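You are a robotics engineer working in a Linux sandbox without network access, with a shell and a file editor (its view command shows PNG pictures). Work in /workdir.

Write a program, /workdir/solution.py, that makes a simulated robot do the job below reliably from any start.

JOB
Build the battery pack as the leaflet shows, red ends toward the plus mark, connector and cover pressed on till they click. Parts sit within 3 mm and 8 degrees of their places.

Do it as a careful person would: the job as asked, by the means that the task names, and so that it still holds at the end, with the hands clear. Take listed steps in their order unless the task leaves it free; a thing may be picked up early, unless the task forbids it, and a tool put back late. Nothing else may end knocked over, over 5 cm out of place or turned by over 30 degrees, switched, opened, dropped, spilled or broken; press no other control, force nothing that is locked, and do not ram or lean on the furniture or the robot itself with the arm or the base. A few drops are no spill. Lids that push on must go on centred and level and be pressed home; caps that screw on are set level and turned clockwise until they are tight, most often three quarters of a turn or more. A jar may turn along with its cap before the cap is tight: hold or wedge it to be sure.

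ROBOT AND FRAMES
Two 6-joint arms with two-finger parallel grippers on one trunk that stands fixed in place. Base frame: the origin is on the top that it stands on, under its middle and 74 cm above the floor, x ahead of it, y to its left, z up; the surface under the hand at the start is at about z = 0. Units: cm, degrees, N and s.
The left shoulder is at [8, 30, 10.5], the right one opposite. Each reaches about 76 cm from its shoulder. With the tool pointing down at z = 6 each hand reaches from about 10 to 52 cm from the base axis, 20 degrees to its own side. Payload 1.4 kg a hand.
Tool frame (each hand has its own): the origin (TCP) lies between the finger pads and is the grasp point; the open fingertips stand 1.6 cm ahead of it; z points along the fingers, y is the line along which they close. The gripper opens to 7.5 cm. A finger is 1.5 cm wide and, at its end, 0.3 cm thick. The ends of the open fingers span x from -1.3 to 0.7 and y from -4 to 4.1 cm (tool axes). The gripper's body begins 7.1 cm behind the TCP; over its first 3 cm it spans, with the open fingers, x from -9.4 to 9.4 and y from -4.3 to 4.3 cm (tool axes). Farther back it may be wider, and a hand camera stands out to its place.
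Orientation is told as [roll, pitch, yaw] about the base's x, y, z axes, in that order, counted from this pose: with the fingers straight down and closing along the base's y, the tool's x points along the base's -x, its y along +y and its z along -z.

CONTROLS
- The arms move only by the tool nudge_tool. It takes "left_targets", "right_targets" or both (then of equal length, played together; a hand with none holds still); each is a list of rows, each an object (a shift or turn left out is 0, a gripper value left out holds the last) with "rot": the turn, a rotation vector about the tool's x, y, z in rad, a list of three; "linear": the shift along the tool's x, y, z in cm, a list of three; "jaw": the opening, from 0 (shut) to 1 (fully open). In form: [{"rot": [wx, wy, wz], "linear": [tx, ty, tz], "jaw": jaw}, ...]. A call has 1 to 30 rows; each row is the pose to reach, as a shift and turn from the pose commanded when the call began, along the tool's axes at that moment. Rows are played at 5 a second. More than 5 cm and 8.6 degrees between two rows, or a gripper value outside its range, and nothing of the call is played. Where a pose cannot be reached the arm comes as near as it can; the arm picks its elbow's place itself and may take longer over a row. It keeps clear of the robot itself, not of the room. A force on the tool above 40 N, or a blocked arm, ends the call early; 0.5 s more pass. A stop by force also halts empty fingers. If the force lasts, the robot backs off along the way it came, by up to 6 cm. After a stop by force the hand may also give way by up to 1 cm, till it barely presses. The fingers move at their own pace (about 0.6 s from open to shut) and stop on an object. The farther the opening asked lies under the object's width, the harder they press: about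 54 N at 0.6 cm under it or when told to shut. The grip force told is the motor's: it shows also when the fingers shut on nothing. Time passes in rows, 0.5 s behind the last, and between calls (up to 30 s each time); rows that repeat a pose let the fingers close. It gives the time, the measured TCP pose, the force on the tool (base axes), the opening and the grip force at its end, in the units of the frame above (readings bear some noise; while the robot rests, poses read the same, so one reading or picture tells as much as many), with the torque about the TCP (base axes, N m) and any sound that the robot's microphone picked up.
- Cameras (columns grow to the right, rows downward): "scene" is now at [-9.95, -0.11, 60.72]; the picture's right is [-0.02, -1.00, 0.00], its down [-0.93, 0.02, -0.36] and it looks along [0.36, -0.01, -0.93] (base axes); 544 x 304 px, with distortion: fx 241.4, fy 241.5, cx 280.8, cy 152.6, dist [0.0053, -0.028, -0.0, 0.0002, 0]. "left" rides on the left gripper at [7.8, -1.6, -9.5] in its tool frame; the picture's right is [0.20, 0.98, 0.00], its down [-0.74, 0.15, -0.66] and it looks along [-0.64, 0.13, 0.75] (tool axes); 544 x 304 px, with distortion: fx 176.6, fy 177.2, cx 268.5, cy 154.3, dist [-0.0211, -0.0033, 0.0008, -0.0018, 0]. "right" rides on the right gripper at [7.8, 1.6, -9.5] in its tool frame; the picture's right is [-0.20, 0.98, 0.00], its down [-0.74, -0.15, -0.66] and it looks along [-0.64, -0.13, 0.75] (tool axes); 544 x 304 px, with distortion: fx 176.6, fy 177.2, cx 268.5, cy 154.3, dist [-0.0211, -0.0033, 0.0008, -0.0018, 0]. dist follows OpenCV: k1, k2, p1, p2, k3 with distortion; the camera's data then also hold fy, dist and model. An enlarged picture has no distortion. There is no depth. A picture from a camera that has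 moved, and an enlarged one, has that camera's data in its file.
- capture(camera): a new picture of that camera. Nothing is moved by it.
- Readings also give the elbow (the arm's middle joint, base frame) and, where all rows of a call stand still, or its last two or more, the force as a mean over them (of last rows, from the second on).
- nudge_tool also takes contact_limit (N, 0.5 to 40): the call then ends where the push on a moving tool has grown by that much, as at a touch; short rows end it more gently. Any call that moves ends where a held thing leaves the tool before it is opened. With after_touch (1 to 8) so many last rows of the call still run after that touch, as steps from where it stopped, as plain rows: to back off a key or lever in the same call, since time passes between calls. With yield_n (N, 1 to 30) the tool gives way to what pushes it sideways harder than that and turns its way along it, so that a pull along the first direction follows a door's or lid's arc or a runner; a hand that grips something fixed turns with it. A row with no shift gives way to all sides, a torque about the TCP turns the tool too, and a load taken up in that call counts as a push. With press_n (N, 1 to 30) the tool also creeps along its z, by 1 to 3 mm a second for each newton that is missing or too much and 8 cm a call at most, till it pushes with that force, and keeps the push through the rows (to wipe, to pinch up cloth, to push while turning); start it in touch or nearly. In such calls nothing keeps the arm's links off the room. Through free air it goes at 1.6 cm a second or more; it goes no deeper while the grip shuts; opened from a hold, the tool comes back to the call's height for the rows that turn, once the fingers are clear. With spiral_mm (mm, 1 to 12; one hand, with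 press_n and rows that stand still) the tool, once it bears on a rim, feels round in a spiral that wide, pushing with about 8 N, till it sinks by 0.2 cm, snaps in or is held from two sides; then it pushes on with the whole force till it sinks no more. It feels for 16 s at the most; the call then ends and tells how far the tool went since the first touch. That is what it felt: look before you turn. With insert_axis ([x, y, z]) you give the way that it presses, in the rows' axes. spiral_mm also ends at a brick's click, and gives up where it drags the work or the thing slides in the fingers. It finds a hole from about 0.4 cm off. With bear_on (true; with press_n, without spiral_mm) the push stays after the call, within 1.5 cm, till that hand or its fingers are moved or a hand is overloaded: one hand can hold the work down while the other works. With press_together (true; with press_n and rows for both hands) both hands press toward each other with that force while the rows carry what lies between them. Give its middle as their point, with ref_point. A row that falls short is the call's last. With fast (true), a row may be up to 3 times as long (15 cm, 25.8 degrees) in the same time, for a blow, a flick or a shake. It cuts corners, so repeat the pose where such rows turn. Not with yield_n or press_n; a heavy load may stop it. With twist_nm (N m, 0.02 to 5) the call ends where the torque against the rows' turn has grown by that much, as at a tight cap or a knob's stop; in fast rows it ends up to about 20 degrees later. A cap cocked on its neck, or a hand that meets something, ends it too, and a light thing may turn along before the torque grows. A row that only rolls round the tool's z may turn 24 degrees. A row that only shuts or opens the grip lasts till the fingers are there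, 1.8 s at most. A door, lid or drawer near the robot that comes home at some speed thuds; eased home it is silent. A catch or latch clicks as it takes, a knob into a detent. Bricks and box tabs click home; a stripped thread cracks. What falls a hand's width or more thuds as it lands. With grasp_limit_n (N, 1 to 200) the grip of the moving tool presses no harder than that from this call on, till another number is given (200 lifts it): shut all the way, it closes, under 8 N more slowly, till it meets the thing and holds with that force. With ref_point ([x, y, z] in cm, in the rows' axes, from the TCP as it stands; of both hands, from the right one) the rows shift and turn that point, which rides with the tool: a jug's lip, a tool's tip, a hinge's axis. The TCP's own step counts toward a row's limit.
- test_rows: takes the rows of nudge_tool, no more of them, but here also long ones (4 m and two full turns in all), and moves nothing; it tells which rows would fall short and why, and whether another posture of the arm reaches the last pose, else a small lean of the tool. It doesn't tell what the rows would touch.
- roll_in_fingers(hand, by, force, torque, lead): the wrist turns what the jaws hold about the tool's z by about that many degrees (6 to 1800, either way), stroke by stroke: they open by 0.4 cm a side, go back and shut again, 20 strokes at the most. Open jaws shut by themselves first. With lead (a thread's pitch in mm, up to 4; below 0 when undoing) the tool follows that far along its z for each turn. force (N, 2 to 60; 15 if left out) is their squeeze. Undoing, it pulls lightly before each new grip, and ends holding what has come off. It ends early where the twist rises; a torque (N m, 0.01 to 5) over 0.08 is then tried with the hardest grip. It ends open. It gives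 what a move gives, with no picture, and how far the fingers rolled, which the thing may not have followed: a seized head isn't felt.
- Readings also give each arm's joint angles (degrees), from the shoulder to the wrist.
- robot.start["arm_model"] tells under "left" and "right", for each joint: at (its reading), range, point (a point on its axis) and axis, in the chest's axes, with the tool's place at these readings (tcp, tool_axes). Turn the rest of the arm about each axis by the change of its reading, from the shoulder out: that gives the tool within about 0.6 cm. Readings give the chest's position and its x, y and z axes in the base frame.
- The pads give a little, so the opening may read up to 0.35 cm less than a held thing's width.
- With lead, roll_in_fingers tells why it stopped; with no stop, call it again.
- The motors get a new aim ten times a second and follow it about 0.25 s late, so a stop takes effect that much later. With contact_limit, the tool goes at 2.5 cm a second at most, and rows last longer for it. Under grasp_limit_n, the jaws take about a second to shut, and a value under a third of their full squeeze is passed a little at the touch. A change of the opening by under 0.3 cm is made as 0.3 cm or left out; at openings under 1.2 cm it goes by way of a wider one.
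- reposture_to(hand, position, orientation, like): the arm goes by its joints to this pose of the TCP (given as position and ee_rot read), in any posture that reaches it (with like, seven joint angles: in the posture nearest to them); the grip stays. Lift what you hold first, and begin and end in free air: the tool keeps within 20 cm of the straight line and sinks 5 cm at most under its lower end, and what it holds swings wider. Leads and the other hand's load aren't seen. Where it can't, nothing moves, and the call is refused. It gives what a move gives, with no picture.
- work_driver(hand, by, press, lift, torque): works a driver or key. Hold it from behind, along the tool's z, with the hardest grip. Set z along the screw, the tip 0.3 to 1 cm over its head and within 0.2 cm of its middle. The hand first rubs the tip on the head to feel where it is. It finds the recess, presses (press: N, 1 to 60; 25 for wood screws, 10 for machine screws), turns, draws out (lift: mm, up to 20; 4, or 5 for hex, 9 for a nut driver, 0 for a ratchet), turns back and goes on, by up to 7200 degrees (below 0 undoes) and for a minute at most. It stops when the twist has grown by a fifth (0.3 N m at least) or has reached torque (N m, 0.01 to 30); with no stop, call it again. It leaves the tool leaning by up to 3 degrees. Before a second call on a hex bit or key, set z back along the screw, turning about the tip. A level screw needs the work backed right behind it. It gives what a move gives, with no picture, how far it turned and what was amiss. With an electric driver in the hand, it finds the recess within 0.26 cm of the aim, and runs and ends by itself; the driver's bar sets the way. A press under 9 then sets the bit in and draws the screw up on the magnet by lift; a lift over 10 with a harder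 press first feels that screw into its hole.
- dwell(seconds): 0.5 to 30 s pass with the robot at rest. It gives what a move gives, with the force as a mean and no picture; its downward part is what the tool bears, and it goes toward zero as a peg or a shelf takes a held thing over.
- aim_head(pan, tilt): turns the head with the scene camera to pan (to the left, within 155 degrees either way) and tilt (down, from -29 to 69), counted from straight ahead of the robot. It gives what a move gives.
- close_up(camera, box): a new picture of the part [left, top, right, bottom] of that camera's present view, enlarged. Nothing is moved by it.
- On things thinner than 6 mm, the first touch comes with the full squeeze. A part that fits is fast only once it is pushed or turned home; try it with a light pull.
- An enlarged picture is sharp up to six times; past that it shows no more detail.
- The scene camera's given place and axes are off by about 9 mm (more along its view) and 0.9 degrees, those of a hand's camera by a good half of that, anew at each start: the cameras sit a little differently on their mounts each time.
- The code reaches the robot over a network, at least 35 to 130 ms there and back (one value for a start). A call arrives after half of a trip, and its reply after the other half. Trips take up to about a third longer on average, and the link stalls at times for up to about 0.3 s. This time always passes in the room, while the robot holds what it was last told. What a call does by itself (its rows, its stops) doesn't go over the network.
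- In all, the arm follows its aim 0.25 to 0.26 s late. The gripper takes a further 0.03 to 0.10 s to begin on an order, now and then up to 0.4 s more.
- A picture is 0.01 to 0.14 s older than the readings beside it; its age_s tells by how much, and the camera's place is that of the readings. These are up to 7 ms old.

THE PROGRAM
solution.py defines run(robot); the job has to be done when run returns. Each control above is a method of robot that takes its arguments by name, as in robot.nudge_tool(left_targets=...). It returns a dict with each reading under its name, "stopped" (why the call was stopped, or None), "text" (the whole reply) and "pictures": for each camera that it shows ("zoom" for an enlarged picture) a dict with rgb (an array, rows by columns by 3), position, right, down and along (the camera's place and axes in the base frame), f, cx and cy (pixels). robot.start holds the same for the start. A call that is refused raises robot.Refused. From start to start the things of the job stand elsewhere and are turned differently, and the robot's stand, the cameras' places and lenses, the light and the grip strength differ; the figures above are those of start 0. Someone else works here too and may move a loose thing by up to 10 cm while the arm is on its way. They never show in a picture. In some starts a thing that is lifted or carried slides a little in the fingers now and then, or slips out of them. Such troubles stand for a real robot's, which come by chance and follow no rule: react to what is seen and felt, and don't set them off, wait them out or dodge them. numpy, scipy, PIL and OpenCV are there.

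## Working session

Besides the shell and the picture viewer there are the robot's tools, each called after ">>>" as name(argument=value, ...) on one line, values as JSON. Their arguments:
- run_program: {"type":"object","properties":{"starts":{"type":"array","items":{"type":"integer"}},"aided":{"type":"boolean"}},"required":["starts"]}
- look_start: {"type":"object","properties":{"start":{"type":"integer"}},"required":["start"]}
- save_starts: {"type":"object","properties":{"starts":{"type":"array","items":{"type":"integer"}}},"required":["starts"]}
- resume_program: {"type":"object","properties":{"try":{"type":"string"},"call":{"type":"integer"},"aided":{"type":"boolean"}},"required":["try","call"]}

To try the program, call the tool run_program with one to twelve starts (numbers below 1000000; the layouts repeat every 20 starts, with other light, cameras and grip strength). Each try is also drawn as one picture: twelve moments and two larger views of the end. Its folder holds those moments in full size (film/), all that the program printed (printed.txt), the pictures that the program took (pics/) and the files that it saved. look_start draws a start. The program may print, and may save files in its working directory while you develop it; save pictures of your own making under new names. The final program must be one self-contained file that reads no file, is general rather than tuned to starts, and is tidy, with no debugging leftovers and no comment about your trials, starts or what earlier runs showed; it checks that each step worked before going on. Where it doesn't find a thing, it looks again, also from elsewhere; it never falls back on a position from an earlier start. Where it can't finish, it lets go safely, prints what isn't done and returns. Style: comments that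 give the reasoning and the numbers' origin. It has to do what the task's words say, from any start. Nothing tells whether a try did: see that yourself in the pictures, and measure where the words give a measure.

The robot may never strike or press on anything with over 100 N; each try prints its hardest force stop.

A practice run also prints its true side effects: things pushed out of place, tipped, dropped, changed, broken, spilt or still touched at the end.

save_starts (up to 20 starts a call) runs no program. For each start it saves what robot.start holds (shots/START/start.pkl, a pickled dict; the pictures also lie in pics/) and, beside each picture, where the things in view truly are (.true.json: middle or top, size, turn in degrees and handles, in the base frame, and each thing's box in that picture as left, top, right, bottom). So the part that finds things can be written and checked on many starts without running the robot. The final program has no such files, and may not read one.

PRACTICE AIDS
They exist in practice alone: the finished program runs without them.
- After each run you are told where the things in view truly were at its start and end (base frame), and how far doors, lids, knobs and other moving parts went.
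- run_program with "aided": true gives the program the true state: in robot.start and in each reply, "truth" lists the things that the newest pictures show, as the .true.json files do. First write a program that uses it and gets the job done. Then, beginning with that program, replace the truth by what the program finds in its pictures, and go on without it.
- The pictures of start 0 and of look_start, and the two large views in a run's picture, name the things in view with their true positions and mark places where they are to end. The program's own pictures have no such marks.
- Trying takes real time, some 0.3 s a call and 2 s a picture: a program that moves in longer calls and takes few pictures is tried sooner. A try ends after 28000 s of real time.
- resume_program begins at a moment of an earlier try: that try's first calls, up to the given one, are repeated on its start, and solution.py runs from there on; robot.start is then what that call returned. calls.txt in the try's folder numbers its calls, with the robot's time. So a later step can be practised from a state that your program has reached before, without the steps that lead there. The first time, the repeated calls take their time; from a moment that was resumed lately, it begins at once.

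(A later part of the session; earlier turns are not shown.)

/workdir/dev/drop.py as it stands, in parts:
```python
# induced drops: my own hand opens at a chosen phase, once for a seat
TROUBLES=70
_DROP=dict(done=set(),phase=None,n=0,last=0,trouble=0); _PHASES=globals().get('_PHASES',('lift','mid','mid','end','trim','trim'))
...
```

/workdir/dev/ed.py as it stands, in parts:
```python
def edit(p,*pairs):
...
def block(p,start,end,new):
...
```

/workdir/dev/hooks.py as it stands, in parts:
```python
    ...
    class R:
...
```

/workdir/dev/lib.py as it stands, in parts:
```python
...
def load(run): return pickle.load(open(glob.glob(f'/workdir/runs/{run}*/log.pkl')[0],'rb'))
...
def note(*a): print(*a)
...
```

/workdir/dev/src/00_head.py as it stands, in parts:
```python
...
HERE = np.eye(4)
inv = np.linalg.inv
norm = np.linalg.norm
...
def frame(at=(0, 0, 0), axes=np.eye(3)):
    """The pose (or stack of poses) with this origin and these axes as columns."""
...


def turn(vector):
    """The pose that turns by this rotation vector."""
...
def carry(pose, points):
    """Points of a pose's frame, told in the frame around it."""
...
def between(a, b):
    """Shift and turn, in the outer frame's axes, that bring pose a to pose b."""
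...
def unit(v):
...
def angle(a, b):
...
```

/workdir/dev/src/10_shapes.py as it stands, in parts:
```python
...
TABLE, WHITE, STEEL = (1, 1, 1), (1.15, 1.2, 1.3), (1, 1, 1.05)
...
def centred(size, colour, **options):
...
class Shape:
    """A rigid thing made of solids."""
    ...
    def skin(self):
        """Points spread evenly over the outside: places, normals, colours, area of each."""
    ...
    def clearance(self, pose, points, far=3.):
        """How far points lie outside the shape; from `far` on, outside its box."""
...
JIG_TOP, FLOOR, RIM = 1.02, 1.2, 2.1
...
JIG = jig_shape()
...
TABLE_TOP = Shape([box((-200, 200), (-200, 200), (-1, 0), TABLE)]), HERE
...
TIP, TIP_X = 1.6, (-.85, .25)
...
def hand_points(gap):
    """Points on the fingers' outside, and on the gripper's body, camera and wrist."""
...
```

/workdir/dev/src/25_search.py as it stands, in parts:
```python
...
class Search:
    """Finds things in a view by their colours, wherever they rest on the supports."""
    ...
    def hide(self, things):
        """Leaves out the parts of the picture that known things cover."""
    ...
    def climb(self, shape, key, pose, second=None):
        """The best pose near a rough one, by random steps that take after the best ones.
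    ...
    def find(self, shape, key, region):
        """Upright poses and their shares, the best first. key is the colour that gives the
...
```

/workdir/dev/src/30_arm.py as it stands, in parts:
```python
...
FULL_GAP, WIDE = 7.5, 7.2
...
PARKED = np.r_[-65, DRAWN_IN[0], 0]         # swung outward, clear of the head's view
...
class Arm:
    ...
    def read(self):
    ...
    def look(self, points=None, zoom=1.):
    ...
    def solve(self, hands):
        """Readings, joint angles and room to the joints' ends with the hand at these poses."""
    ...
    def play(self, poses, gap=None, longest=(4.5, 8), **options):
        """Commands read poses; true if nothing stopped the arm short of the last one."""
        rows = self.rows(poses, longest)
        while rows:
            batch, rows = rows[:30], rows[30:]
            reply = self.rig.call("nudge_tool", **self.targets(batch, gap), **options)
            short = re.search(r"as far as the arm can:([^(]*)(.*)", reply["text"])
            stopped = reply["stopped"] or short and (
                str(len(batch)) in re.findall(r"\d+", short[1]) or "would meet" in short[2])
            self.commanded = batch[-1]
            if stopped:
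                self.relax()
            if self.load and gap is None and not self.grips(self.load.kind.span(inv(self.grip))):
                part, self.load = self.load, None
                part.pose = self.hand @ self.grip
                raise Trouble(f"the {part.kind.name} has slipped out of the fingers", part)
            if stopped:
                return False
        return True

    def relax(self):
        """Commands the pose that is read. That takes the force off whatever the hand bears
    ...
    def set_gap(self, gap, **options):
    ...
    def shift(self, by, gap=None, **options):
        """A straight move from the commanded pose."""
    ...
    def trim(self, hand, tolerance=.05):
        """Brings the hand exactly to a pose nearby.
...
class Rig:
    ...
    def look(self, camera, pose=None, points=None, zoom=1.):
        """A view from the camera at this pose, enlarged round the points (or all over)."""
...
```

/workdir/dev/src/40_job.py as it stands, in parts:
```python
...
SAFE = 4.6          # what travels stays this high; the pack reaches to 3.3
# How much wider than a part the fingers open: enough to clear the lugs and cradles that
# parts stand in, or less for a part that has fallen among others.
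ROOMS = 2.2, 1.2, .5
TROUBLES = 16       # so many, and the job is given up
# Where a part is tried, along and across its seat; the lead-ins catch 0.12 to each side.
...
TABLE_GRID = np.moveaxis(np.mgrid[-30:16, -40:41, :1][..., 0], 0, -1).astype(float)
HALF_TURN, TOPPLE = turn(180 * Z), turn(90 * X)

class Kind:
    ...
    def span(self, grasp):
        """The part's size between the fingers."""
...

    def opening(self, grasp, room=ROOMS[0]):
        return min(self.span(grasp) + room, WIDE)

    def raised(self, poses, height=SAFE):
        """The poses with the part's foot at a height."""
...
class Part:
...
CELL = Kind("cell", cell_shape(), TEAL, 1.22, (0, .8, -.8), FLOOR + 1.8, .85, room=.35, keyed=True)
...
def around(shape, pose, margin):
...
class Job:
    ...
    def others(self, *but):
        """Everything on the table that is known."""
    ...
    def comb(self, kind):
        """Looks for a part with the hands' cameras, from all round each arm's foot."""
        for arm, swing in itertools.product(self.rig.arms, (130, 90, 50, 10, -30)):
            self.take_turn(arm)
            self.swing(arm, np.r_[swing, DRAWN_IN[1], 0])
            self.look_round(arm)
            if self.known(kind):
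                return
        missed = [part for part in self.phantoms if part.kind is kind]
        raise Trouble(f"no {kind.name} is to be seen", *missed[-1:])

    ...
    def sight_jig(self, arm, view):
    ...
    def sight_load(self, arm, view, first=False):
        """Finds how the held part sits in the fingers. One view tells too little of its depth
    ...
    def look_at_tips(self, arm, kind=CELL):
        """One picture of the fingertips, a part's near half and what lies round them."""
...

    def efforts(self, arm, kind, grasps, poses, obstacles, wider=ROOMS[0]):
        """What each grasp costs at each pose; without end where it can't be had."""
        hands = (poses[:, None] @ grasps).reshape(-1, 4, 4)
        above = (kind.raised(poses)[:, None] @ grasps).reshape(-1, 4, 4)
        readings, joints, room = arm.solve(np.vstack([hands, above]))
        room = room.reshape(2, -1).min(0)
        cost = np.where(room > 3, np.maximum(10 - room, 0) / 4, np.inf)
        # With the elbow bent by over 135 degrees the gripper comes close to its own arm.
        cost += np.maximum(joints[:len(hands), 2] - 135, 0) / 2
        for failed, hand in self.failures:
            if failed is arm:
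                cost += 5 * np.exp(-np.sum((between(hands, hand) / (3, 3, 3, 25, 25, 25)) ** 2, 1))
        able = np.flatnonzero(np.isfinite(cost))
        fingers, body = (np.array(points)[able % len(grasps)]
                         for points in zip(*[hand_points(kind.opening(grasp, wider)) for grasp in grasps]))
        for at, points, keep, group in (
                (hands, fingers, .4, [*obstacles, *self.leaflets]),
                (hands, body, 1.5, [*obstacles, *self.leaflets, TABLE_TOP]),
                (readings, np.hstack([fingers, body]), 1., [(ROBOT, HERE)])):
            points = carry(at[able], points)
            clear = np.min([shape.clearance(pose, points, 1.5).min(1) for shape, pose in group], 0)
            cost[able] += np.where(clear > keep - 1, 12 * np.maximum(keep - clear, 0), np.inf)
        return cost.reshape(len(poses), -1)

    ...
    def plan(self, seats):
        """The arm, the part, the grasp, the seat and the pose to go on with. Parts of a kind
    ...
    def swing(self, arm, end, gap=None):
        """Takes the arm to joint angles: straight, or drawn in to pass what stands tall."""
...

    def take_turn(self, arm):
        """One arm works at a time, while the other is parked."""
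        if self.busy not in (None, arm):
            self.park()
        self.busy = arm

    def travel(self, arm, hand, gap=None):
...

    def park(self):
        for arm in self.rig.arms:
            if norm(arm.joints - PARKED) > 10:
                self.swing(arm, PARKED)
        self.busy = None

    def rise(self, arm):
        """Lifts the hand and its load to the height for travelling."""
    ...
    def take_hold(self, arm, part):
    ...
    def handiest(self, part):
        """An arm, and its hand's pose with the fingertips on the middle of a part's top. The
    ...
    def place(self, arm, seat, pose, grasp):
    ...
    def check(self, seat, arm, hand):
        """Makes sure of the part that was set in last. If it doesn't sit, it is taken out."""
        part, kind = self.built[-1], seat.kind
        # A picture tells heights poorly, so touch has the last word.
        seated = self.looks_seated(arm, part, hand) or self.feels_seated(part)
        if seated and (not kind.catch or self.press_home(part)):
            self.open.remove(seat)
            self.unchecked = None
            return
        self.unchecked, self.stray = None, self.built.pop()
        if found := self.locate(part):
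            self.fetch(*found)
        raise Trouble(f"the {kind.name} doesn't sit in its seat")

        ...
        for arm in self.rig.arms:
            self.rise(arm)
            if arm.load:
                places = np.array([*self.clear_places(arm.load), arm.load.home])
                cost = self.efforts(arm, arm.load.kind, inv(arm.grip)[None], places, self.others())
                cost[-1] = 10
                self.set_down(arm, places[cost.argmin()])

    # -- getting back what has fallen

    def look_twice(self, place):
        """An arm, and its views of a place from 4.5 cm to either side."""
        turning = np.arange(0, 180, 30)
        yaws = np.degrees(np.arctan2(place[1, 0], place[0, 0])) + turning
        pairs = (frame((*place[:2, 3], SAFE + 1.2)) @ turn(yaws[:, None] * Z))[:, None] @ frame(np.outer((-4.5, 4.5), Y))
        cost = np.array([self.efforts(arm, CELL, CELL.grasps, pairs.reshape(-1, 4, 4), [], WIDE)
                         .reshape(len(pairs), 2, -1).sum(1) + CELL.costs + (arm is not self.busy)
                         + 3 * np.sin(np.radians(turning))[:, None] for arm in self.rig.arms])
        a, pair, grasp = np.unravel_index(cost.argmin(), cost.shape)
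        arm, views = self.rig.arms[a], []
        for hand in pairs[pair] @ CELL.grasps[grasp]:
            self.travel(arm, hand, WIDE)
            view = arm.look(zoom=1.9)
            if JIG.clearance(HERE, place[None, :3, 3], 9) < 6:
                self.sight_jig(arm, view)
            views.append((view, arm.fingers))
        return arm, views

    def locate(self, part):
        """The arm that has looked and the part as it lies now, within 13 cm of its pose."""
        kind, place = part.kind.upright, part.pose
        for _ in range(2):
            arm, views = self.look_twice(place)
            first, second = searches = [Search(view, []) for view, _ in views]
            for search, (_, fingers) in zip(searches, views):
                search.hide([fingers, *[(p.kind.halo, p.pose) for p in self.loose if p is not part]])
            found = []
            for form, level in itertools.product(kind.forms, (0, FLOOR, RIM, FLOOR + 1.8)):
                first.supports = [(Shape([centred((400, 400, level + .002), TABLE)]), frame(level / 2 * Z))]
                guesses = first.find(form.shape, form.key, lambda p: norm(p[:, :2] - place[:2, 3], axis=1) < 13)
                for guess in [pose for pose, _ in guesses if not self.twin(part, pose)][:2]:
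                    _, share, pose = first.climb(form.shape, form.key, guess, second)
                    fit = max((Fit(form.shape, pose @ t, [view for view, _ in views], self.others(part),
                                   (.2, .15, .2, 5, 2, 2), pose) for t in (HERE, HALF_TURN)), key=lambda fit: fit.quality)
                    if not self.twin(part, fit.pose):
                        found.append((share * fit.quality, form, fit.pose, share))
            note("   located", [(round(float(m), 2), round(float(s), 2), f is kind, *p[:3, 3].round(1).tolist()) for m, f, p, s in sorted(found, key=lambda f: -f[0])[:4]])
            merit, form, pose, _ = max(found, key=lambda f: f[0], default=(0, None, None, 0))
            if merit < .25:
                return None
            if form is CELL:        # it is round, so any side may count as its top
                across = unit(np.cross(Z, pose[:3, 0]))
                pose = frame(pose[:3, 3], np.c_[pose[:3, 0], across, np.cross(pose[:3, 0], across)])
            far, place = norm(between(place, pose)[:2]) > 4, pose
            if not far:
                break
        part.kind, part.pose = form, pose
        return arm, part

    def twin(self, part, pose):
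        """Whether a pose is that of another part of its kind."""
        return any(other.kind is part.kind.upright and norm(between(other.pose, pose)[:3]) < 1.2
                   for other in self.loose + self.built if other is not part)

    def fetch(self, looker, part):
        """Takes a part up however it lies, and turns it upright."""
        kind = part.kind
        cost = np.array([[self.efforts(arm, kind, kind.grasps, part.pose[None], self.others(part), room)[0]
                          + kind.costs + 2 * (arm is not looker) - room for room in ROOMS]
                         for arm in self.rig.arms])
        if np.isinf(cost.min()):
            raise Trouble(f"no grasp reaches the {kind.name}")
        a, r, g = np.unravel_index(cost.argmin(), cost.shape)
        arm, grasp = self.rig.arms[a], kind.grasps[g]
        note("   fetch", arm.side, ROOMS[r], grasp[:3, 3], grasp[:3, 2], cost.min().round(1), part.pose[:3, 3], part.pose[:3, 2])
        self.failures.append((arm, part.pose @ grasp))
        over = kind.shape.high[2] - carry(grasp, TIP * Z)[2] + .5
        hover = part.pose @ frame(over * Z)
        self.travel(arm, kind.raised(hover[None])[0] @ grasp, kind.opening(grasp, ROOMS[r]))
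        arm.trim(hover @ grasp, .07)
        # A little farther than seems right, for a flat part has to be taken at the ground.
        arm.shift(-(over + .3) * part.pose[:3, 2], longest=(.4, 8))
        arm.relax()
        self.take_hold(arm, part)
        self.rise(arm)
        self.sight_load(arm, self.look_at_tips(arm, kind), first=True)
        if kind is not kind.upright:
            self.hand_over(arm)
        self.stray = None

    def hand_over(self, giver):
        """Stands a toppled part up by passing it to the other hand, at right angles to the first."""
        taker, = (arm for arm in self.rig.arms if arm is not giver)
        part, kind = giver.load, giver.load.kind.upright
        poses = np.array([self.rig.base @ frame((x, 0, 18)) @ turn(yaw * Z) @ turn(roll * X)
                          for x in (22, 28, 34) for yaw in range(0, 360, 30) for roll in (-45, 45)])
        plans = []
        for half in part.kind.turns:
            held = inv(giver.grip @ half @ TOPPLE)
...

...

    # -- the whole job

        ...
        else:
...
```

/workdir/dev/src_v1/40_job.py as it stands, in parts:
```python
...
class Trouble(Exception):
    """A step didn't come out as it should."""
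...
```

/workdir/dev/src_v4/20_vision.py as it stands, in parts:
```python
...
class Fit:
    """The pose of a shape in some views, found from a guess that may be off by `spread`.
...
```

View /tmp/o.png

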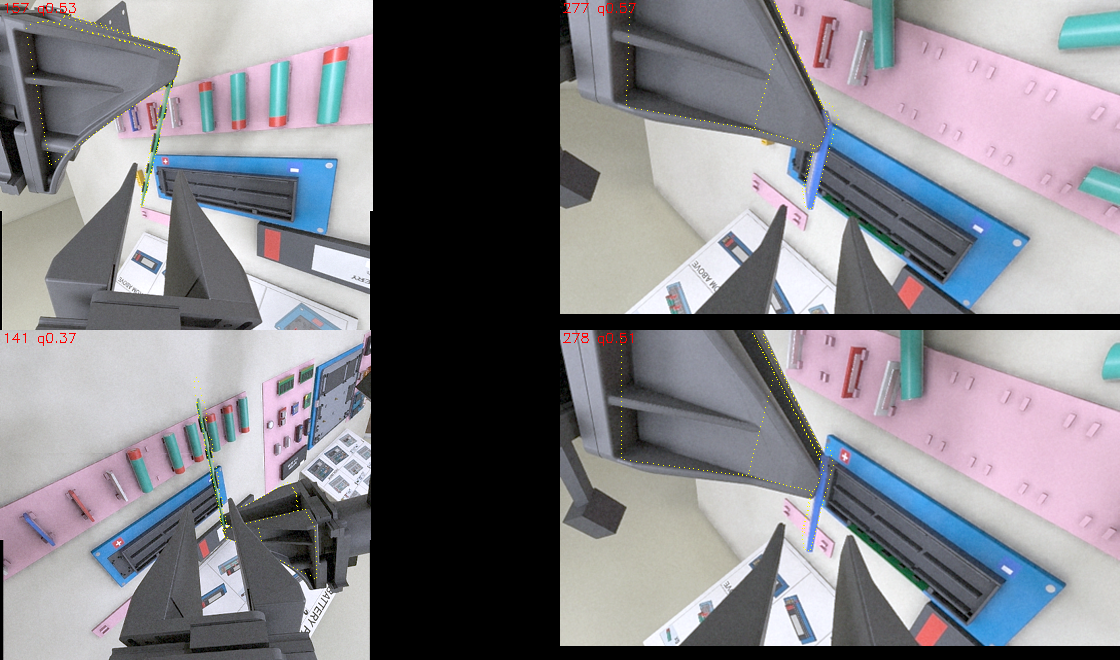

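```bash
cd /workdir; cat > /tmp/e.py <<'EOF'
exec(open('/workdir/dev/ed.py').read())
edit('30_arm.py',('''            short = re.search(r"as far as the arm can:([^(]*)(.*)", reply["text"])
            stopped = reply["stopped"] or short and (
                str(len(batch)) in re.findall(r"\\d+", short[1]) or "would meet" in short[2])
''','''            stopped = reply["stopped"] or "as far as the arm can" in reply["text"]
'''))
edit('40_job.py',
('''# How much wider than a part the fingers open: enough to clear the lugs and cradles that
# parts stand in, or less for a part that has fallen among others.
ROOMS = 2.2, 1.2, .5
''','''AMPLE = 2.2         # opened so much wider than a part, the fingers clear the lugs that hold it
'''),
('room=ROOMS[0]','wider=AMPLE'),('self.span(grasp) + room, WIDE','self.span(grasp) + wider, WIDE'),('wider=ROOMS[0]','wider=AMPLE'),
('''        if self.busy not in (None, arm):
            self.park()
        self.busy = arm
''','''        self.park(but=arm)
        self.busy = arm
'''),
('''    def park(self):
        for arm in self.rig.arms:
            if norm(arm.joints - PARKED) > 10:
''','''    def park(self, but=None):
        for arm in self.rig.arms:
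            if arm is not but and norm(arm.joints - PARKED) > 10:
'''))
block('40_job.py','    # -- getting back what has fallen','    # -- the whole job','''    # -- getting back what has fallen

    def look_twice(self, place):
        """An arm, and its searches of two views of a place, from 4.5 cm to either side. Where
        the place is hard to reach they are taken from nearer the jig's front."""
        ways = np.array(list(itertools.product(range(0, 180, 30), (0, 5, 10))))
        spots = (*place[:2, 3], SAFE + 1.2) + ways[:, 1:] * unit((-10, 0, 0) - place[:3, 3] * (1, 1, 0))
        yaws = np.degrees(np.arctan2(place[1, 0], place[0, 0])) + ways[:, :1]
        pairs = (frame(spots) @ turn(yaws * Z))[:, None] @ frame(np.outer((-4.5, 4.5), Y))
        cost = np.array([self.efforts(arm, CELL, CELL.grasps, np.vstack(pairs), [], WIDE)
                         .reshape(len(pairs), 2, -1).sum(1) + CELL.costs + (arm is not self.busy)
                         + 3 * np.sin(np.radians(ways[:, :1])) + ways[:, 1:] for arm in self.rig.arms])
        a, pair, grasp = np.unravel_index(cost.argmin(), cost.shape)
        arm, searches = self.rig.arms[a], []
        for hand in pairs[pair] @ CELL.grasps[grasp]:
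            self.travel(arm, hand, WIDE)
            view = arm.look(zoom=1.9)
            if JIG.clearance(HERE, place[None, :3, 3], 9) < 6:
                self.sight_jig(arm, view)
            searches.append(Search(view, []))
            searches[-1].hide([arm.fingers, *self.tall, *[(p.kind.halo, p.pose) for p in self.loose]])
        return arm, searches

    def may_rest(self, form, pose):
        """Whether a part could lie so: on something, within nothing, and not as its other form."""
        points = carry(pose, form.shape.skin[0])
        gap = min(shape.clearance(at, points).min() for shape, at in (TABLE_TOP, *self.others()))
        return -.5 < gap < .7 and pose[2, 2] > .6 and not self.taken(form, pose)

    def taken(self, form, pose):
        return any(part.kind is form and norm(between(part.pose, pose)[:3]) < 1.2
                   for part in self.loose + self.built)

    def poses_near(self, place, kind, first, second):
        """Merits, forms and poses in which two views show a part within 13 cm of a place. It
        is sought as if it lay level on the table, the jig, the case or the cells."""
        for form, level in itertools.product(kind.forms, (.01, FLOOR, RIM, FLOOR + 1.8)):
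            first.supports = [(Shape([centred((400, 400, level), TABLE)]), frame(level / 2 * Z))]
            guesses = first.find(form.shape, form.key, lambda p: norm((p - place[:3, 3])[:, :2], axis=1) < 13)
            for guess in [pose for pose, _ in guesses if not self.taken(form, pose)][:2]:
                _, share, pose = first.climb(form.shape, form.key, guess, second)
                if form is CELL:        # it is round, so any side may count as its top
                    pose = pose @ turn(np.degrees(np.arctan2(-pose[2, 1], pose[2, 2])) * X)
                fit = max((Fit(form.shape, pose @ half, [first.view, second.view], self.others(),
                               (.2, .15, .2, .1 if form is CELL else 5, 2, 2), pose)
                           for half in (HERE, HALF_TURN)), key=lambda fit: fit.quality)
                if self.may_rest(form, fit.pose):
                    yield share * fit.quality, form, fit.pose

    def locate(self, part):
        """Finds how a stray part lies; gives the arm that has seen it, if any."""
        if part in self.loose:
            self.loose.remove(part)
        for _ in range(2):
            arm, searches = self.look_twice(part.pose)
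            found = sorted(self.poses_near(part.pose, part.kind.upright, *searches), key=lambda f: -f[0])
            note("   located", [(round(float(m), 2), f is f.upright, *p[:3, 3].round(1).tolist()) for m, f, p in found[:4]])
            if not found or found[0][0] < .2:
                self.phantoms.append(part)
                return None
            before, (_, part.kind, part.pose) = part.pose, found[0]
            if norm(between(before, part.pose)[:2]) < 4:
                break
        return arm

    def fetch(self, looker, part):
        """Takes a part up however it lies, and turns it upright. It may lie among other things,
        so the fingers open only a little wider than it is."""
        kind, wider = part.kind, (1.2, .5)
        cost = np.array([[self.efforts(arm, kind, kind.grasps, part.pose[None], self.others(), w)[0]
                          + kind.costs + 2 * (arm is not looker) - w for w in wider] for arm in self.rig.arms])
        if np.isinf(cost.min()):
            raise Trouble(f"no grasp reaches the {kind.name}")
        a, w, g = np.unravel_index(cost.argmin(), cost.shape)
        arm, grasp = self.rig.arms[a], kind.grasps[g]
        note("   fetch", arm.side, wider[w], grasp[:3, 3], grasp[:3, 2], cost.min().round(1), part.pose[:3, 3], part.pose[:3, 2])
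        self.failures.append((arm, part.pose @ grasp))
        over = kind.shape.high[2] - carry(grasp, TIP * Z)[2] + .7
        hover = part.pose @ frame(over * Z)
        self.travel(arm, kind.raised(hover) @ grasp, kind.opening(grasp, wider[w]))
        arm.trim(hover @ grasp, .07)
        # A flat part has to be taken right at the ground, so the fingers go on till they bear.
        arm.shift(-(over + .5 * (kind.shape.size[2] < .5)) * part.pose[:3, 2], longest=(.4, 8))
        arm.relax()
        self.take_hold(arm, part)
        self.rise(arm)
        self.sight_load(arm, self.look_at_tips(arm, kind), first=True)
        if kind is not kind.upright:
            self.hand_over(arm)
        self.stray = None

    def meeting(self, giver, taker):
        """Where two hands can both hold a toppled part, each leaning by 45 degrees to its own
        side: the pose of the part as an upright one, and both grasps on it."""
        kind = giver.load.kind.upright
        poses = np.array([self.rig.base @ frame((x, 0, z)) @ turn(yaw * Z) @ turn(roll * X) for x, z, yaw, roll
                          in itertools.product((24, 32), (12, 17), range(0, 360, 30), (-45, 45))])

        def costs(arm, grasps):
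            return sum(self.efforts(arm, kind, grasps @ step, poses, []) for step in (HERE, BACK))

        taking, plans = costs(taker, kind.grasps) + kind.costs, []
        for held in inv(giver.grip @ np.array(giver.load.kind.turns) @ TOPPLE):
            cost = taking + costs(giver, held[None])
            for g, grasp in enumerate(kind.grasps):
                fingers, body = (carry(grasp, points) for points in hand_points(kind.opening(grasp)))
                cost[:, g] += (12 * max(.8 - giver.fingers[0].clearance(held, fingers).min(), 0)
                               + max(6 - cdist(body, carry(held, hand_points(0)[1])).min(), 0))
            p, g = np.unravel_index(cost.argmin(), cost.shape)
            plans.append((cost.min(), poses[p], held, kind.grasps[g]))
        cost, *plan = min(plans, key=lambda plan: plan[0])
        note("   hand over", cost.round(1), (inv(self.rig.base) @ plan[0])[:3, 3], plan[0][:3, 0], plan[1][:3, 3], plan[1][:3, 0], plan[2][:3, 3], plan[2][:3, 0])
        if cost > 15:
            raise Trouble(f"the hands can't pass the {kind.name} between them")
        return plan

    def hand_over(self, giver):
        """Stands a toppled part up by passing it to the other hand, at right angles to the first."""
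        taker, = (arm for arm in self.rig.arms if arm is not giver)
        lying, (pose, held, grasp) = giver.load, self.meeting(giver, taker)
        part, views = Part(lying.kind.upright, pose), []
        # Each hand comes and goes along its own fingers.
        self.travel(giver, pose @ held @ BACK)
        self.swing(taker, taker.solve((pose @ grasp @ BACK)[None])[1][0], part.kind.opening(grasp))
        try:
            giver.trim(pose @ held, .2)
            for aside in (-2.5, 2.5):
                taker.trim(pose @ grasp @ frame((0, aside, -3.5)), .5)
                views.append(taker.look(around(part.kind.shape, pose, 1.5), 2.))
            fit = Fit(part.kind.shape, giver.hand @ inv(held), views, [giver.fingers, *self.others()],
                      np.repeat((.4, 3), 3), reaches=(28, 10, 4, 2.5))
            if fit.quality < .3:
                raise Trouble(f"the {part.kind.name} isn't to be made out in the other hand")
            part.pose, part.home = fit.pose, lying.home
            for short in (2, 0):
                taker.trim(fit.pose @ grasp @ frame(-short * Z), .1)
            self.take_hold(taker, part)
            giver.load = None
            giver.set_gap(giver.gap + 1.2)
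        finally:
            for arm in sorted((giver, taker), key=lambda arm: arm.load is not None):
                arm.play([arm.commanded @ BACK])

    def retrieve(self):
        """Sees to a stray part. It may have fallen into a seat, or stand well where it is."""
        part = self.stray
        if arm := self.locate(part):
            kind, corners = part.kind, carry(part.pose, part.kind.shape.box)
            seats = [(seat, seat.pose @ half) for seat in self.open for half in kind.turns if seat.kind is kind
                     and np.all(np.abs(between(seat.pose @ half, part.pose)) < (.35, .35, .45, 8, 8, 8))]
            if seats:
                seat, part.pose = seats[0]
                self.built.append(part)
                self.unchecked = seat, *self.handiest(part)
            elif (kind is not kind.upright or angle(part.pose[:3, 2], Z) > 6
                  or corners[:, 2].min() > .9 or JIG.clearance(HERE, corners).min() < 1):
                self.fetch(arm, part)
        self.stray = None

''')
edit('40_job.py',('''        if found := self.locate(part):
            self.fetch(*found)
''','''        if looker := self.locate(part):
            self.fetch(looker, part)
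'''),('HALF_TURN, TOPPLE = turn(180 * Z), turn(90 * X)','HALF_TURN, TOPPLE, BACK = turn(180 * Z), turn(90 * X), frame(-7 * Z)'),
('''            if arm is not but and norm(arm.joints - PARKED) > 10:
                self.swing(arm, PARKED)
        self.busy = None
''','''            if arm is not but and norm(arm.joints - PARKED) > 10:
                self.swing(arm, PARKED)
        self.busy = but
'''),
('''    def take_turn(self, arm):
        """One arm works at a time, while the other is parked."""
        self.park(but=arm)
        self.busy = arm

''',''),('self.take_turn(arm)','self.park(but=arm)'),('self.take_turn(arm)','self.park(but=arm)'),
('''    def park(self, but=None):
''','''    def park(self, but=None):
        """One arm works at a time, while the other is parked."""
'''))
EOF
python3 /tmp/e.py; grep -n take_turn dev/src/*.py; sed -i 's/^TROUBLES=70/TROUBLES=45/' dev/drop.py
cat >> dev/drop.py <<'EOF'
_frh=Job.free_hands
def _f2(self):
    D=_DROP; D['fh']=D.get('fh',0)+1 if D.get('fhk')==len(self.open) else 0; D['fhk']=len(self.open)
    if D['fh']>12: raise RuntimeError('stuck2')
    _frh(self)
Job.free_hands=_f2
_print=print
def print(*a):
    if not str(a[0]).startswith('Trouble'): _print(*a)
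EOF
python3 - <<'EOF'
import numpy as np
from scipy.spatial.transform import Rotation as R
P=R.from_rotvec([.7,.1,.3]).as_matrix(); a=np.arctan2(-P[2,1],P[2,2]); print((P@R.from_rotvec([a,0,0]).as_matrix())[2])
EOF
./mk.sh dev/drop.py
```

```text
[9.48525823e-03 3.08127613e-17 9.99955014e-01]
```

>>> run_program(starts=[69,70,73,74], aided=true)

```text
start 69: the program crashed; ended at 17 s after 17 calls; force stops 0; side effects: none; picture: runs/044_start69/film.png
truly, at the start (base frame, cm): battery cell middle [25.9, 22.5, 1.5], turned 90.0 degrees; battery cell middle [25.9, 17.9, 1.5], turned 90.0 degrees; battery cell middle [25.9, 13.3, 1.5], turned 90.0 degrees; battery cell middle [25.9, 8.7, 1.5], turned 90.0 degrees; battery cell middle [25.9, 4.1, 1.5], turned 90.0 degrees; battery cell middle [26.1, -2.3, 1.4], turned 95.0 degrees; blue contact plate middle [25.9, -16.9, 1.4], turned -90.0 degrees; white contact plate middle [25.9, -22.1, 1.4], turned -90.0 degrees; red contact plate middle [25.9, -11.7, 1.4], turned -90.0 degrees; protection board middle [31.4, -34.9, 0.9], turned -164.0 degrees; battery connector middle [22.3, -29.6, 0.8], turned 121.0 degrees; battery cover middle [48.5, 12.8, 0.6], turned -85.0 degrees; lid hinge middle [38.9, 36.0, 1.4], turned 0.0 degrees; coin cell middle [31.4, 33.0, 1.0], turned -90.0 degrees; lid hinge middle [38.9, 41.0, 1.4], turned 0.0 degrees; port board middle [31.4, 38.5, 1.3], turned -90.0 degrees
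truly, at the end (base frame, cm): battery cell middle [25.9, 22.5, 1.5], turned 90.0 degrees; battery cell middle [25.9, 17.9, 1.5], turned 90.0 degrees; battery cell middle [25.9, 13.3, 1.5], turned 90.0 degrees; battery cell middle [25.9, 8.7, 1.5], turned 90.0 degrees; battery cell middle [25.9, 4.1, 1.5], turned 90.0 degrees; battery cell middle [26.1, -2.3, 1.4], turned 95.0 degrees; blue contact plate middle [25.9, -16.9, 1.4], turned -90.0 degrees; white contact plate middle [25.9, -22.1, 1.4], turned -90.0 degrees; red contact plate middle [25.9, -11.7, 1.4], turned -90.0 degrees; protection board middle [31.4, -34.9, 0.9], turned -164.0 degrees; battery connector middle [22.3, -29.6, 0.8], turned 121.0 degrees; battery cover middle [48.5, 12.8, 0.6], turned -85.0 degrees; memory stick middle [24.6, 50.0, 1.0], turned -90.0 degrees; memory stick middle [24.6, 39.8, 1.0], turned -90.0 degrees; processor middle [31.4, 51.8, 1.0], turned 0.0 degrees; radio card middle [31.4, 45.0, 1.0], turned -90.0 degrees
e "solution.py", line 1991, in g
    r=f(self,*a,**k)
  File "solution.py", line 1192, in survey
    self.find_jig(view)
    ~~~~~~~~~~~~~^^^^^^
  File "solution.py", line 1178, in find_jig
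    fit = Fit(JIG, found[0][0], [view], [], (.7, .7, 1, .03, .03, 1.5), reaches=(14, 6, 2.5))
  File "solution.py", line 1985, in _i
    if (self.spread[0]>.07 or _FITS[-1]['by']!='fitted') and _FITS[-1]['by'] not in('<genexpr>','fit_loose','sight_load'): note('   fit%d %s %s q%.2f n%d'%(len(_FITS)-1,_FITS[-1]['by'],_name(shape),self.quality,self.count),self.step)
                                                                                                                           ~~~~^^^^^^^^^^^^^^^^^^^^^^^^^^^^^^^^^^^^^^^^^^^^^^^^^^^^^^^^^^^^^^^^^^^^^^^^^^^^^^^^^^^^^^^^^^^^^^^^^^^^^^^^^^
  File "solution.py", line 1958, in note
    def note(*a): print('[%d]'%_N[0],*a,file=_LOG,flush=True)
                  ~~~~~^^^^^^^^^^^^^^^^^^^^^^^^^^^^^^^^^^^^^^
TypeError: print() got an unexpected keyword argument 'file'

During handling of the above exception, another exception occurred:

Traceback (most recent call last):
  File "solution.py", line 2039, in run
    note(traceback.format_exc()); print(repr(e))
    ~~~~^^^^^^^^^^^^^^^^^^^^^^^^
  File "solution.py", line 1958, in note
    def note(*a): print('[%d]'%_N[0],*a,file=_LOG,flush=True)
                  ~~~~~^^^^^^^^^^^^^^^^^^^^^^^^^^^^^^^^^^^^^^
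TypeError: print() got an unexpected keyword argument 'file'

During handling of the above exception, another exception occurred:

Traceback (most recent call last):
  File "solution.py", line 2041, in run
    note('end t=%d'%(time.time()-_T0)); pickle.dump(_CALLS,open('calls.pkl','wb')); pickle.dump(_STATES,open('states.pkl','wb')); pickle.dump([{**d,'shape':d['shape'] if isinstance(d['shape'],str) else [(s.corners,s.colour,s.radius) for s in d['shape']],'others':[(s if isinstance(s,str) else [(x.corners,x.colour,x.radius) for x in s],p) for s,p in d['others']]} for d in _FITS],open('fits.pkl','wb'))
    ~~~~^^^^^^^^^^^^^^^^^^^^^^^^^^^^^^
  File "solution.py", line 1958, in note
    def note(*a): print('[%d]'%_N[0],*a,file=_LOG,flush=True)
                  ~~~~~^^^^^^^^^^^^^^^^^^^^^^^^^^^^^^^^^^^^^^
TypeError: print() got an unexpected keyword argument 'file'

start 70: the program crashed; ended at 16 s after 17 calls; force stops 0; side effects: none; picture: runs/044_start70/film.png
truly, at the start (base frame, cm): battery cell middle [20.9, 17.5, 1.5], turned 90.0 degrees; battery cell middle [20.9, 12.9, 1.5], turned 90.0 degrees; battery cell middle [21.3, 8.3, 1.5], turned 90.0 degrees; battery cell middle [20.9, 3.7, 1.5], turned 90.0 degrees; battery cell middle [20.9, -0.9, 1.5], turned 90.0 degrees; battery cell middle [20.9, -5.5, 1.5], turned 90.0 degrees; blue contact plate middle [20.9, -21.9, 1.4], turned -90.0 degrees; white contact plate middle [20.9, -11.5, 1.4], turned -90.0 degrees; white contact plate middle [20.9, -27.1, 1.4], turned -90.0 degrees; red contact plate middle [20.9, -16.7, 1.4], turned -90.0 degrees; protection board middle [34.1, -25.4, 0.9], turned 1.0 degrees; battery connector middle [26.9, -33.5, 0.8], turned -146.0 degrees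; battery cover middle [42.2, 6.8, 0.6], turned -86.0 degrees; lid hinge middle [33.9, 31.0, 1.4], turned 0.0 degrees; lid hinge middle [33.9, 36.0, 1.4], turned 0.0 degrees; flat battery middle [42.4, 41.0, 1.3], turned -90.0 degrees
truly, at the end (base frame, cm): battery cell middle [20.9, 17.5, 1.5], turned 90.0 degrees; battery cell middle [20.9, 12.9, 1.5], turned 90.0 degrees; battery cell middle [21.3, 8.3, 1.5], turned 90.0 degrees; battery cell middle [20.9, 3.7, 1.5], turned 90.0 degrees; battery cell middle [20.9, -0.9, 1.5], turned 90.0 degrees; battery cell middle [20.9, -5.5, 1.5], turned 90.0 degrees; blue contact plate middle [20.9, -21.9, 1.4], turned -90.0 degrees; white contact plate middle [20.9, -11.5, 1.4], turned -90.0 degrees; white contact plate middle [20.9, -27.1, 1.4], turned -90.0 degrees; red contact plate middle [20.9, -16.7, 1.4], turned -90.0 degrees; protection board middle [34.1, -25.4, 0.9], turned 1.0 degrees; battery connector middle [26.9, -33.5, 0.8], turned -146.0 degrees; battery cover middle [42.2, 6.8, 0.6], turned -86.0 degrees; memory stick middle [19.6, 45.0, 1.0], turned -90.0 degrees; processor middle [26.4, 46.8, 1.0], turned 0.0 degrees; radio card middle [26.4, 40.0, 1.0], turned -90.0 degrees
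e "solution.py", line 1991, in g
    r=f(self,*a,**k)
  File "solution.py", line 1192, in survey
    self.find_jig(view)
    ~~~~~~~~~~~~~^^^^^^
  File "solution.py", line 1178, in find_jig
    fit = Fit(JIG, found[0][0], [view], [], (.7, .7, 1, .03, .03, 1.5), reaches=(14, 6, 2.5))
  File "solution.py", line 1985, in _i
    if (self.spread[0]>.07 or _FITS[-1]['by']!='fitted') and _FITS[-1]['by'] not in('<genexpr>','fit_loose','sight_load'): note('   fit%d %s %s q%.2f n%d'%(len(_FITS)-1,_FITS[-1]['by'],_name(shape),self.quality,self.count),self.step)
                                                                                                                           ~~~~^^^^^^^^^^^^^^^^^^^^^^^^^^^^^^^^^^^^^^^^^^^^^^^^^^^^^^^^^^^^^^^^^^^^^^^^^^^^^^^^^^^^^^^^^^^^^^^^^^^^^^^^^^
  File "solution.py", line 1958, in note
    def note(*a): print('[%d]'%_N[0],*a,file=_LOG,flush=True)
                  ~~~~~^^^^^^^^^^^^^^^^^^^^^^^^^^^^^^^^^^^^^^
TypeError: print() got an unexpected keyword argument 'file'

During handling of the above exception, another exception occurred:

Traceback (most recent call last):
  File "solution.py", line 2039, in run
    note(traceback.format_exc()); print(repr(e))
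    ~~~~^^^^^^^^^^^^^^^^^^^^^^^^
  File "solution.py", line 1958, in note
    def note(*a): print('[%d]'%_N[0],*a,file=_LOG,flush=True)
                  ~~~~~^^^^^^^^^^^^^^^^^^^^^^^^^^^^^^^^^^^^^^
TypeError: print() got an unexpected keyword argument 'file'

During handling of the above exception, another exception occurred:

Traceback (most recent call last):
  File "solution.py", line 2041, in run
    note('end t=%d'%(time.time()-_T0)); pickle.dump(_CALLS,open('calls.pkl','wb')); pickle.dump(_STATES,open('states.pkl','wb')); pickle.dump([{**d,'shape':d['shape'] if isinstance(d['shape'],str) else [(s.corners,s.colour,s.radius) for s in d['shape']],'others':[(s if isinstance(s,str) else [(x.corners,x.colour,x.radius) for x in s],p) for s,p in d['others']]} for d in _FITS],open('fits.pkl','wb'))
    ~~~~^^^^^^^^^^^^^^^^^^^^^^^^^^^^^^
  File "solution.py", line 1958, in note
    def note(*a): print('[%d]'%_N[0],*a,file=_LOG,flush=True)
                  ~~~~~^^^^^^^^^^^^^^^^^^^^^^^^^^^^^^^^^^^^^^
TypeError: print() got an unexpected keyword argument 'file'

start 73: the program crashed; ended at 18 s after 17 calls; force stops 0; side effects: none; picture: runs/044_start73/film.png
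truly, at the start (base frame, cm): battery cell middle [25.9, 27.5, 1.5], turned 90.0 degrees; battery cell middle [25.9, 22.9, 1.5], turned 90.0 degrees; battery cell middle [25.9, 18.3, 1.5], turned 90.0 degrees; battery cell middle [25.9, 13.7, 1.5], turned 90.0 degrees; battery cell middle [25.9, 9.1, 1.5], turned 90.0 degrees; battery cell middle [25.6, 2.6, 1.4], turned 86.0 degrees; blue contact plate middle [25.9, -11.9, 1.4], turned -90.0 degrees; white contact plate middle [25.9, -17.1, 1.4], turned -90.0 degrees; red contact plate middle [25.9, -6.7, 1.4], turned -90.0 degrees; protection board middle [36.4, -21.8, 0.9], turned -100.0 degrees; battery connector middle [26.9, -28.6, 0.8], turned 124.0 degrees; battery cover middle [48.3, 15.2, 0.6], turned -89.0 degrees; lid hinge middle [38.9, 41.0, 1.4], turned 0.0 degrees; coin cell middle [31.4, 38.0, 1.0], turned -90.0 degrees; port board middle [31.4, 43.5, 1.3], turned -90.0 degrees; lid hinge middle [38.9, 46.0, 1.4], turned 0.0 degrees
truly, at the end (base frame, cm): battery cell middle [25.9, 27.5, 1.5], turned 90.0 degrees; battery cell middle [25.9, 22.9, 1.5], turned 90.0 degrees; battery cell middle [25.9, 18.3, 1.5], turned 90.0 degrees; battery cell middle [25.9, 13.7, 1.5], turned 90.0 degrees; battery cell middle [25.9, 9.1, 1.5], turned 90.0 degrees; battery cell middle [25.6, 2.6, 1.4], turned 86.0 degrees; blue contact plate middle [25.9, -11.9, 1.4], turned -90.0 degrees; white contact plate middle [25.9, -17.1, 1.4], turned -90.0 degrees; red contact plate middle [25.9, -6.7, 1.4], turned -90.0 degrees; protection board middle [36.4, -21.8, 0.9], turned -100.0 degrees; battery connector middle [26.9, -28.6, 0.8], turned 124.0 degrees; battery cover middle [48.3, 15.2, 0.6], turned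 -89.0 degrees; memory stick middle [24.6, 55.0, 1.0], turned -90.0 degrees; memory stick middle [24.6, 44.8, 1.0], turned -90.0 degrees; radio card middle [31.4, 50.0, 1.0], turned -90.0 degrees; processor middle [31.4, 56.8, 1.0], turned 0.0 degrees
e "solution.py", line 1991, in g
    r=f(self,*a,**k)
  File "solution.py", line 1192, in survey
    self.find_jig(view)
    ~~~~~~~~~~~~~^^^^^^
  File "solution.py", line 1178, in find_jig
    fit = Fit(JIG, found[0][0], [view], [], (.7, .7, 1, .03, .03, 1.5), reaches=(14, 6, 2.5))
  File "solution.py", line 1985, in _i
    if (self.spread[0]>.07 or _FITS[-1]['by']!='fitted') and _FITS[-1]['by'] not in('<genexpr>','fit_loose','sight_load'): note('   fit%d %s %s q%.2f n%d'%(len(_FITS)-1,_FITS[-1]['by'],_name(shape),self.quality,self.count),self.step)
                                                                                                                           ~~~~^^^^^^^^^^^^^^^^^^^^^^^^^^^^^^^^^^^^^^^^^^^^^^^^^^^^^^^^^^^^^^^^^^^^^^^^^^^^^^^^^^^^^^^^^^^^^^^^^^^^^^^^^^
  File "solution.py", line 1958, in note
    def note(*a): print('[%d]'%_N[0],*a,file=_LOG,flush=True)
                  ~~~~~^^^^^^^^^^^^^^^^^^^^^^^^^^^^^^^^^^^^^^
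TypeError: print() got an unexpected keyword argument 'file'

During handling of the above exception, another exception occurred:

Traceback (most recent call last):
  File "solution.py", line 2039, in run
    note(traceback.format_exc()); print(repr(e))
    ~~~~^^^^^^^^^^^^^^^^^^^^^^^^
  File "solution.py", line 1958, in note
    def note(*a): print('[%d]'%_N[0],*a,file=_LOG,flush=True)
                  ~~~~~^^^^^^^^^^^^^^^^^^^^^^^^^^^^^^^^^^^^^^
TypeError: print() got an unexpected keyword argument 'file'

During handling of the above exception, another exception occurred:

Traceback (most recent call last):
  File "solution.py", line 2041, in run
    note('end t=%d'%(time.time()-_T0)); pickle.dump(_CALLS,open('calls.pkl','wb')); pickle.dump(_STATES,open('states.pkl','wb')); pickle.dump([{**d,'shape':d['shape'] if isinstance(d['shape'],str) else [(s.corners,s.colour,s.radius) for s in d['shape']],'others':[(s if isinstance(s,str) else [(x.corners,x.colour,x.radius) for x in s],p) for s,p in d['others']]} for d in _FITS],open('fits.pkl','wb'))
    ~~~~^^^^^^^^^^^^^^^^^^^^^^^^^^^^^^
  File "solution.py", line 1958, in note
    def note(*a): print('[%d]'%_N[0],*a,file=_LOG,flush=True)
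                  ~~~~~^^^^^^^^^^^^^^^^^^^^^^^^^^^^^^^^^^^^^^
TypeError: print() got an unexpected keyword argument 'file'

start 74: the program crashed; ended at 18 s after 17 calls; force stops 0; side effects: none; picture: runs/044_start74/film.png
truly, at the start (base frame, cm): battery cell middle [20.9, 17.5, 1.5], turned 90.0 degrees; battery cell middle [20.9, 12.9, 1.5], turned 90.0 degrees; battery cell middle [20.9, 8.3, 1.5], turned 90.0 degrees; battery cell middle [20.9, 3.7, 1.5], turned 90.0 degrees; battery cell middle [20.9, -0.9, 1.5], turned 90.0 degrees; battery cell middle [20.9, -5.5, 1.5], turned 90.0 degrees; blue contact plate middle [20.9, -21.9, 1.4], turned -90.0 degrees; white contact plate middle [20.9, -11.5, 1.4], turned -90.0 degrees; white contact plate middle [20.9, -27.1, 1.4], turned -90.0 degrees; red contact plate middle [20.9, -16.7, 1.4], turned -90.0 degrees; protection board middle [23.0, -37.6, 0.9], turned 90.0 degrees; battery connector middle [33.6, -24.5, 0.8], turned 101.0 degrees; battery cover middle [41.2, 12.6, 0.6], turned -90.0 degrees; lid hinge middle [33.9, 31.0, 1.4], turned 0.0 degrees; lid hinge middle [33.9, 36.0, 1.4], turned 0.0 degrees; flat battery middle [42.4, 41.0, 1.3], turned -90.0 degrees
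truly, at the end (base frame, cm): battery cell middle [20.9, 17.5, 1.5], turned 90.0 degrees; battery cell middle [20.9, 12.9, 1.5], turned 90.0 degrees; battery cell middle [20.9, 8.3, 1.5], turned 90.0 degrees; battery cell middle [20.9, 3.7, 1.5], turned 90.0 degrees; battery cell middle [20.9, -0.9, 1.5], turned 90.0 degrees; battery cell middle [20.9, -5.5, 1.5], turned 90.0 degrees; blue contact plate middle [20.9, -21.9, 1.4], turned -90.0 degrees; white contact plate middle [20.9, -11.5, 1.4], turned -90.0 degrees; white contact plate middle [20.9, -27.1, 1.4], turned -90.0 degrees; red contact plate middle [20.9, -16.7, 1.4], turned -90.0 degrees; protection board middle [23.0, -37.6, 0.9], turned 90.0 degrees; battery connector middle [33.6, -24.5, 0.8], turned 101.0 degrees; battery cover middle [41.2, 12.6, 0.6], turned -90.0 degrees; memory stick middle [19.6, 45.0, 1.0], turned -90.0 degrees; processor middle [26.4, 46.8, 1.0], turned 0.0 degrees; radio card middle [26.4, 40.0, 1.0], turned -90.0 degrees
e "solution.py", line 1991, in g
    r=f(self,*a,**k)
  File "solution.py", line 1192, in survey
    self.find_jig(view)
    ~~~~~~~~~~~~~^^^^^^
  File "solution.py", line 1178, in find_jig
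    fit = Fit(JIG, found[0][0], [view], [], (.7, .7, 1, .03, .03, 1.5), reaches=(14, 6, 2.5))
  File "solution.py", line 1985, in _i
    if (self.spread[0]>.07 or _FITS[-1]['by']!='fitted') and _FITS[-1]['by'] not in('<genexpr>','fit_loose','sight_load'): note('   fit%d %s %s q%.2f n%d'%(len(_FITS)-1,_FITS[-1]['by'],_name(shape),self.quality,self.count),self.step)
                                                                                                                           ~~~~^^^^^^^^^^^^^^^^^^^^^^^^^^^^^^^^^^^^^^^^^^^^^^^^^^^^^^^^^^^^^^^^^^^^^^^^^^^^^^^^^^^^^^^^^^^^^^^^^^^^^^^^^^
  File "solution.py", line 1958, in note
    def note(*a): print('[%d]'%_N[0],*a,file=_LOG,flush=True)
                  ~~~~~^^^^^^^^^^^^^^^^^^^^^^^^^^^^^^^^^^^^^^
TypeError: print() got an unexpected keyword argument 'file'

During handling of the above exception, another exception occurred:

Traceback (most recent call last):
  File "solution.py", line 2039, in run
    note(traceback.format_exc()); print(repr(e))
    ~~~~^^^^^^^^^^^^^^^^^^^^^^^^
  File "solution.py", line 1958, in note
    def note(*a): print('[%d]'%_N[0],*a,file=_LOG,flush=True)
                  ~~~~~^^^^^^^^^^^^^^^^^^^^^^^^^^^^^^^^^^^^^^
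TypeError: print() got an unexpected keyword argument 'file'

During handling of the above exception, another exception occurred:

Traceback (most recent call last):
  File "solution.py", line 2041, in run
    note('end t=%d'%(time.time()-_T0)); pickle.dump(_CALLS,open('calls.pkl','wb')); pickle.dump(_STATES,open('states.pkl','wb')); pickle.dump([{**d,'shape':d['shape'] if isinstance(d['shape'],str) else [(s.corners,s.colour,s.radius) for s in d['shape']],'others':[(s if isinstance(s,str) else [(x.corners,x.colour,x.radius) for x in s],p) for s,p in d['others']]} for d in _FITS],open('fits.pkl','wb'))
    ~~~~^^^^^^^^^^^^^^^^^^^^^^^^^^^^^^
  File "solution.py", line 1958, in note
    def note(*a): print('[%d]'%_N[0],*a,file=_LOG,flush=True)
                  ~~~~~^^^^^^^^^^^^^^^^^^^^^^^^^^^^^^^^^^^^^^
TypeError: print() got an unexpected keyword argument 'file'
```

```bash
cd /workdir; sed -i 's/^def print(\*a):/def print(*a,**k):/; s/_print(\*a)$/_print(*a,**k)/' dev/drop.py
cat > mk.sh <<'EOF'
#!/bin/bash
cd /workdir; if [ "$1" = final ]; then cat dev/src/*.py | sed '/^ *note(/d' > solution.py; else cat dev/src/*.py dev/hooks.py $@ > solution.py; fi; python3 -m py_compile solution.py
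cd /tmp; OMP_NUM_THREADS=1 python3 - <<'E'
import pickle,runpy
g=runpy.run_path('/workdir/solution.py')
if 'note' in g: g['note']('x'); g['print']('ok') if 'print' in g else 0
import builtins,dis,types
def names(c):
    for i in dis.get_instructions(c):
        if i.opname=='LOAD_GLOBAL': yield i.argval
    for k in c.co_consts:
        if isinstance(k,types.CodeType): yield from names(k)
bad={n for n in names(compile(open('/workdir/solution.py').read(),'s','exec')) if n not in g and not hasattr(builtins,n)}
if bad: print('UNDEFINED',bad)
E
EOF
./mk.sh dev/drop.py
```

```text
ok
```

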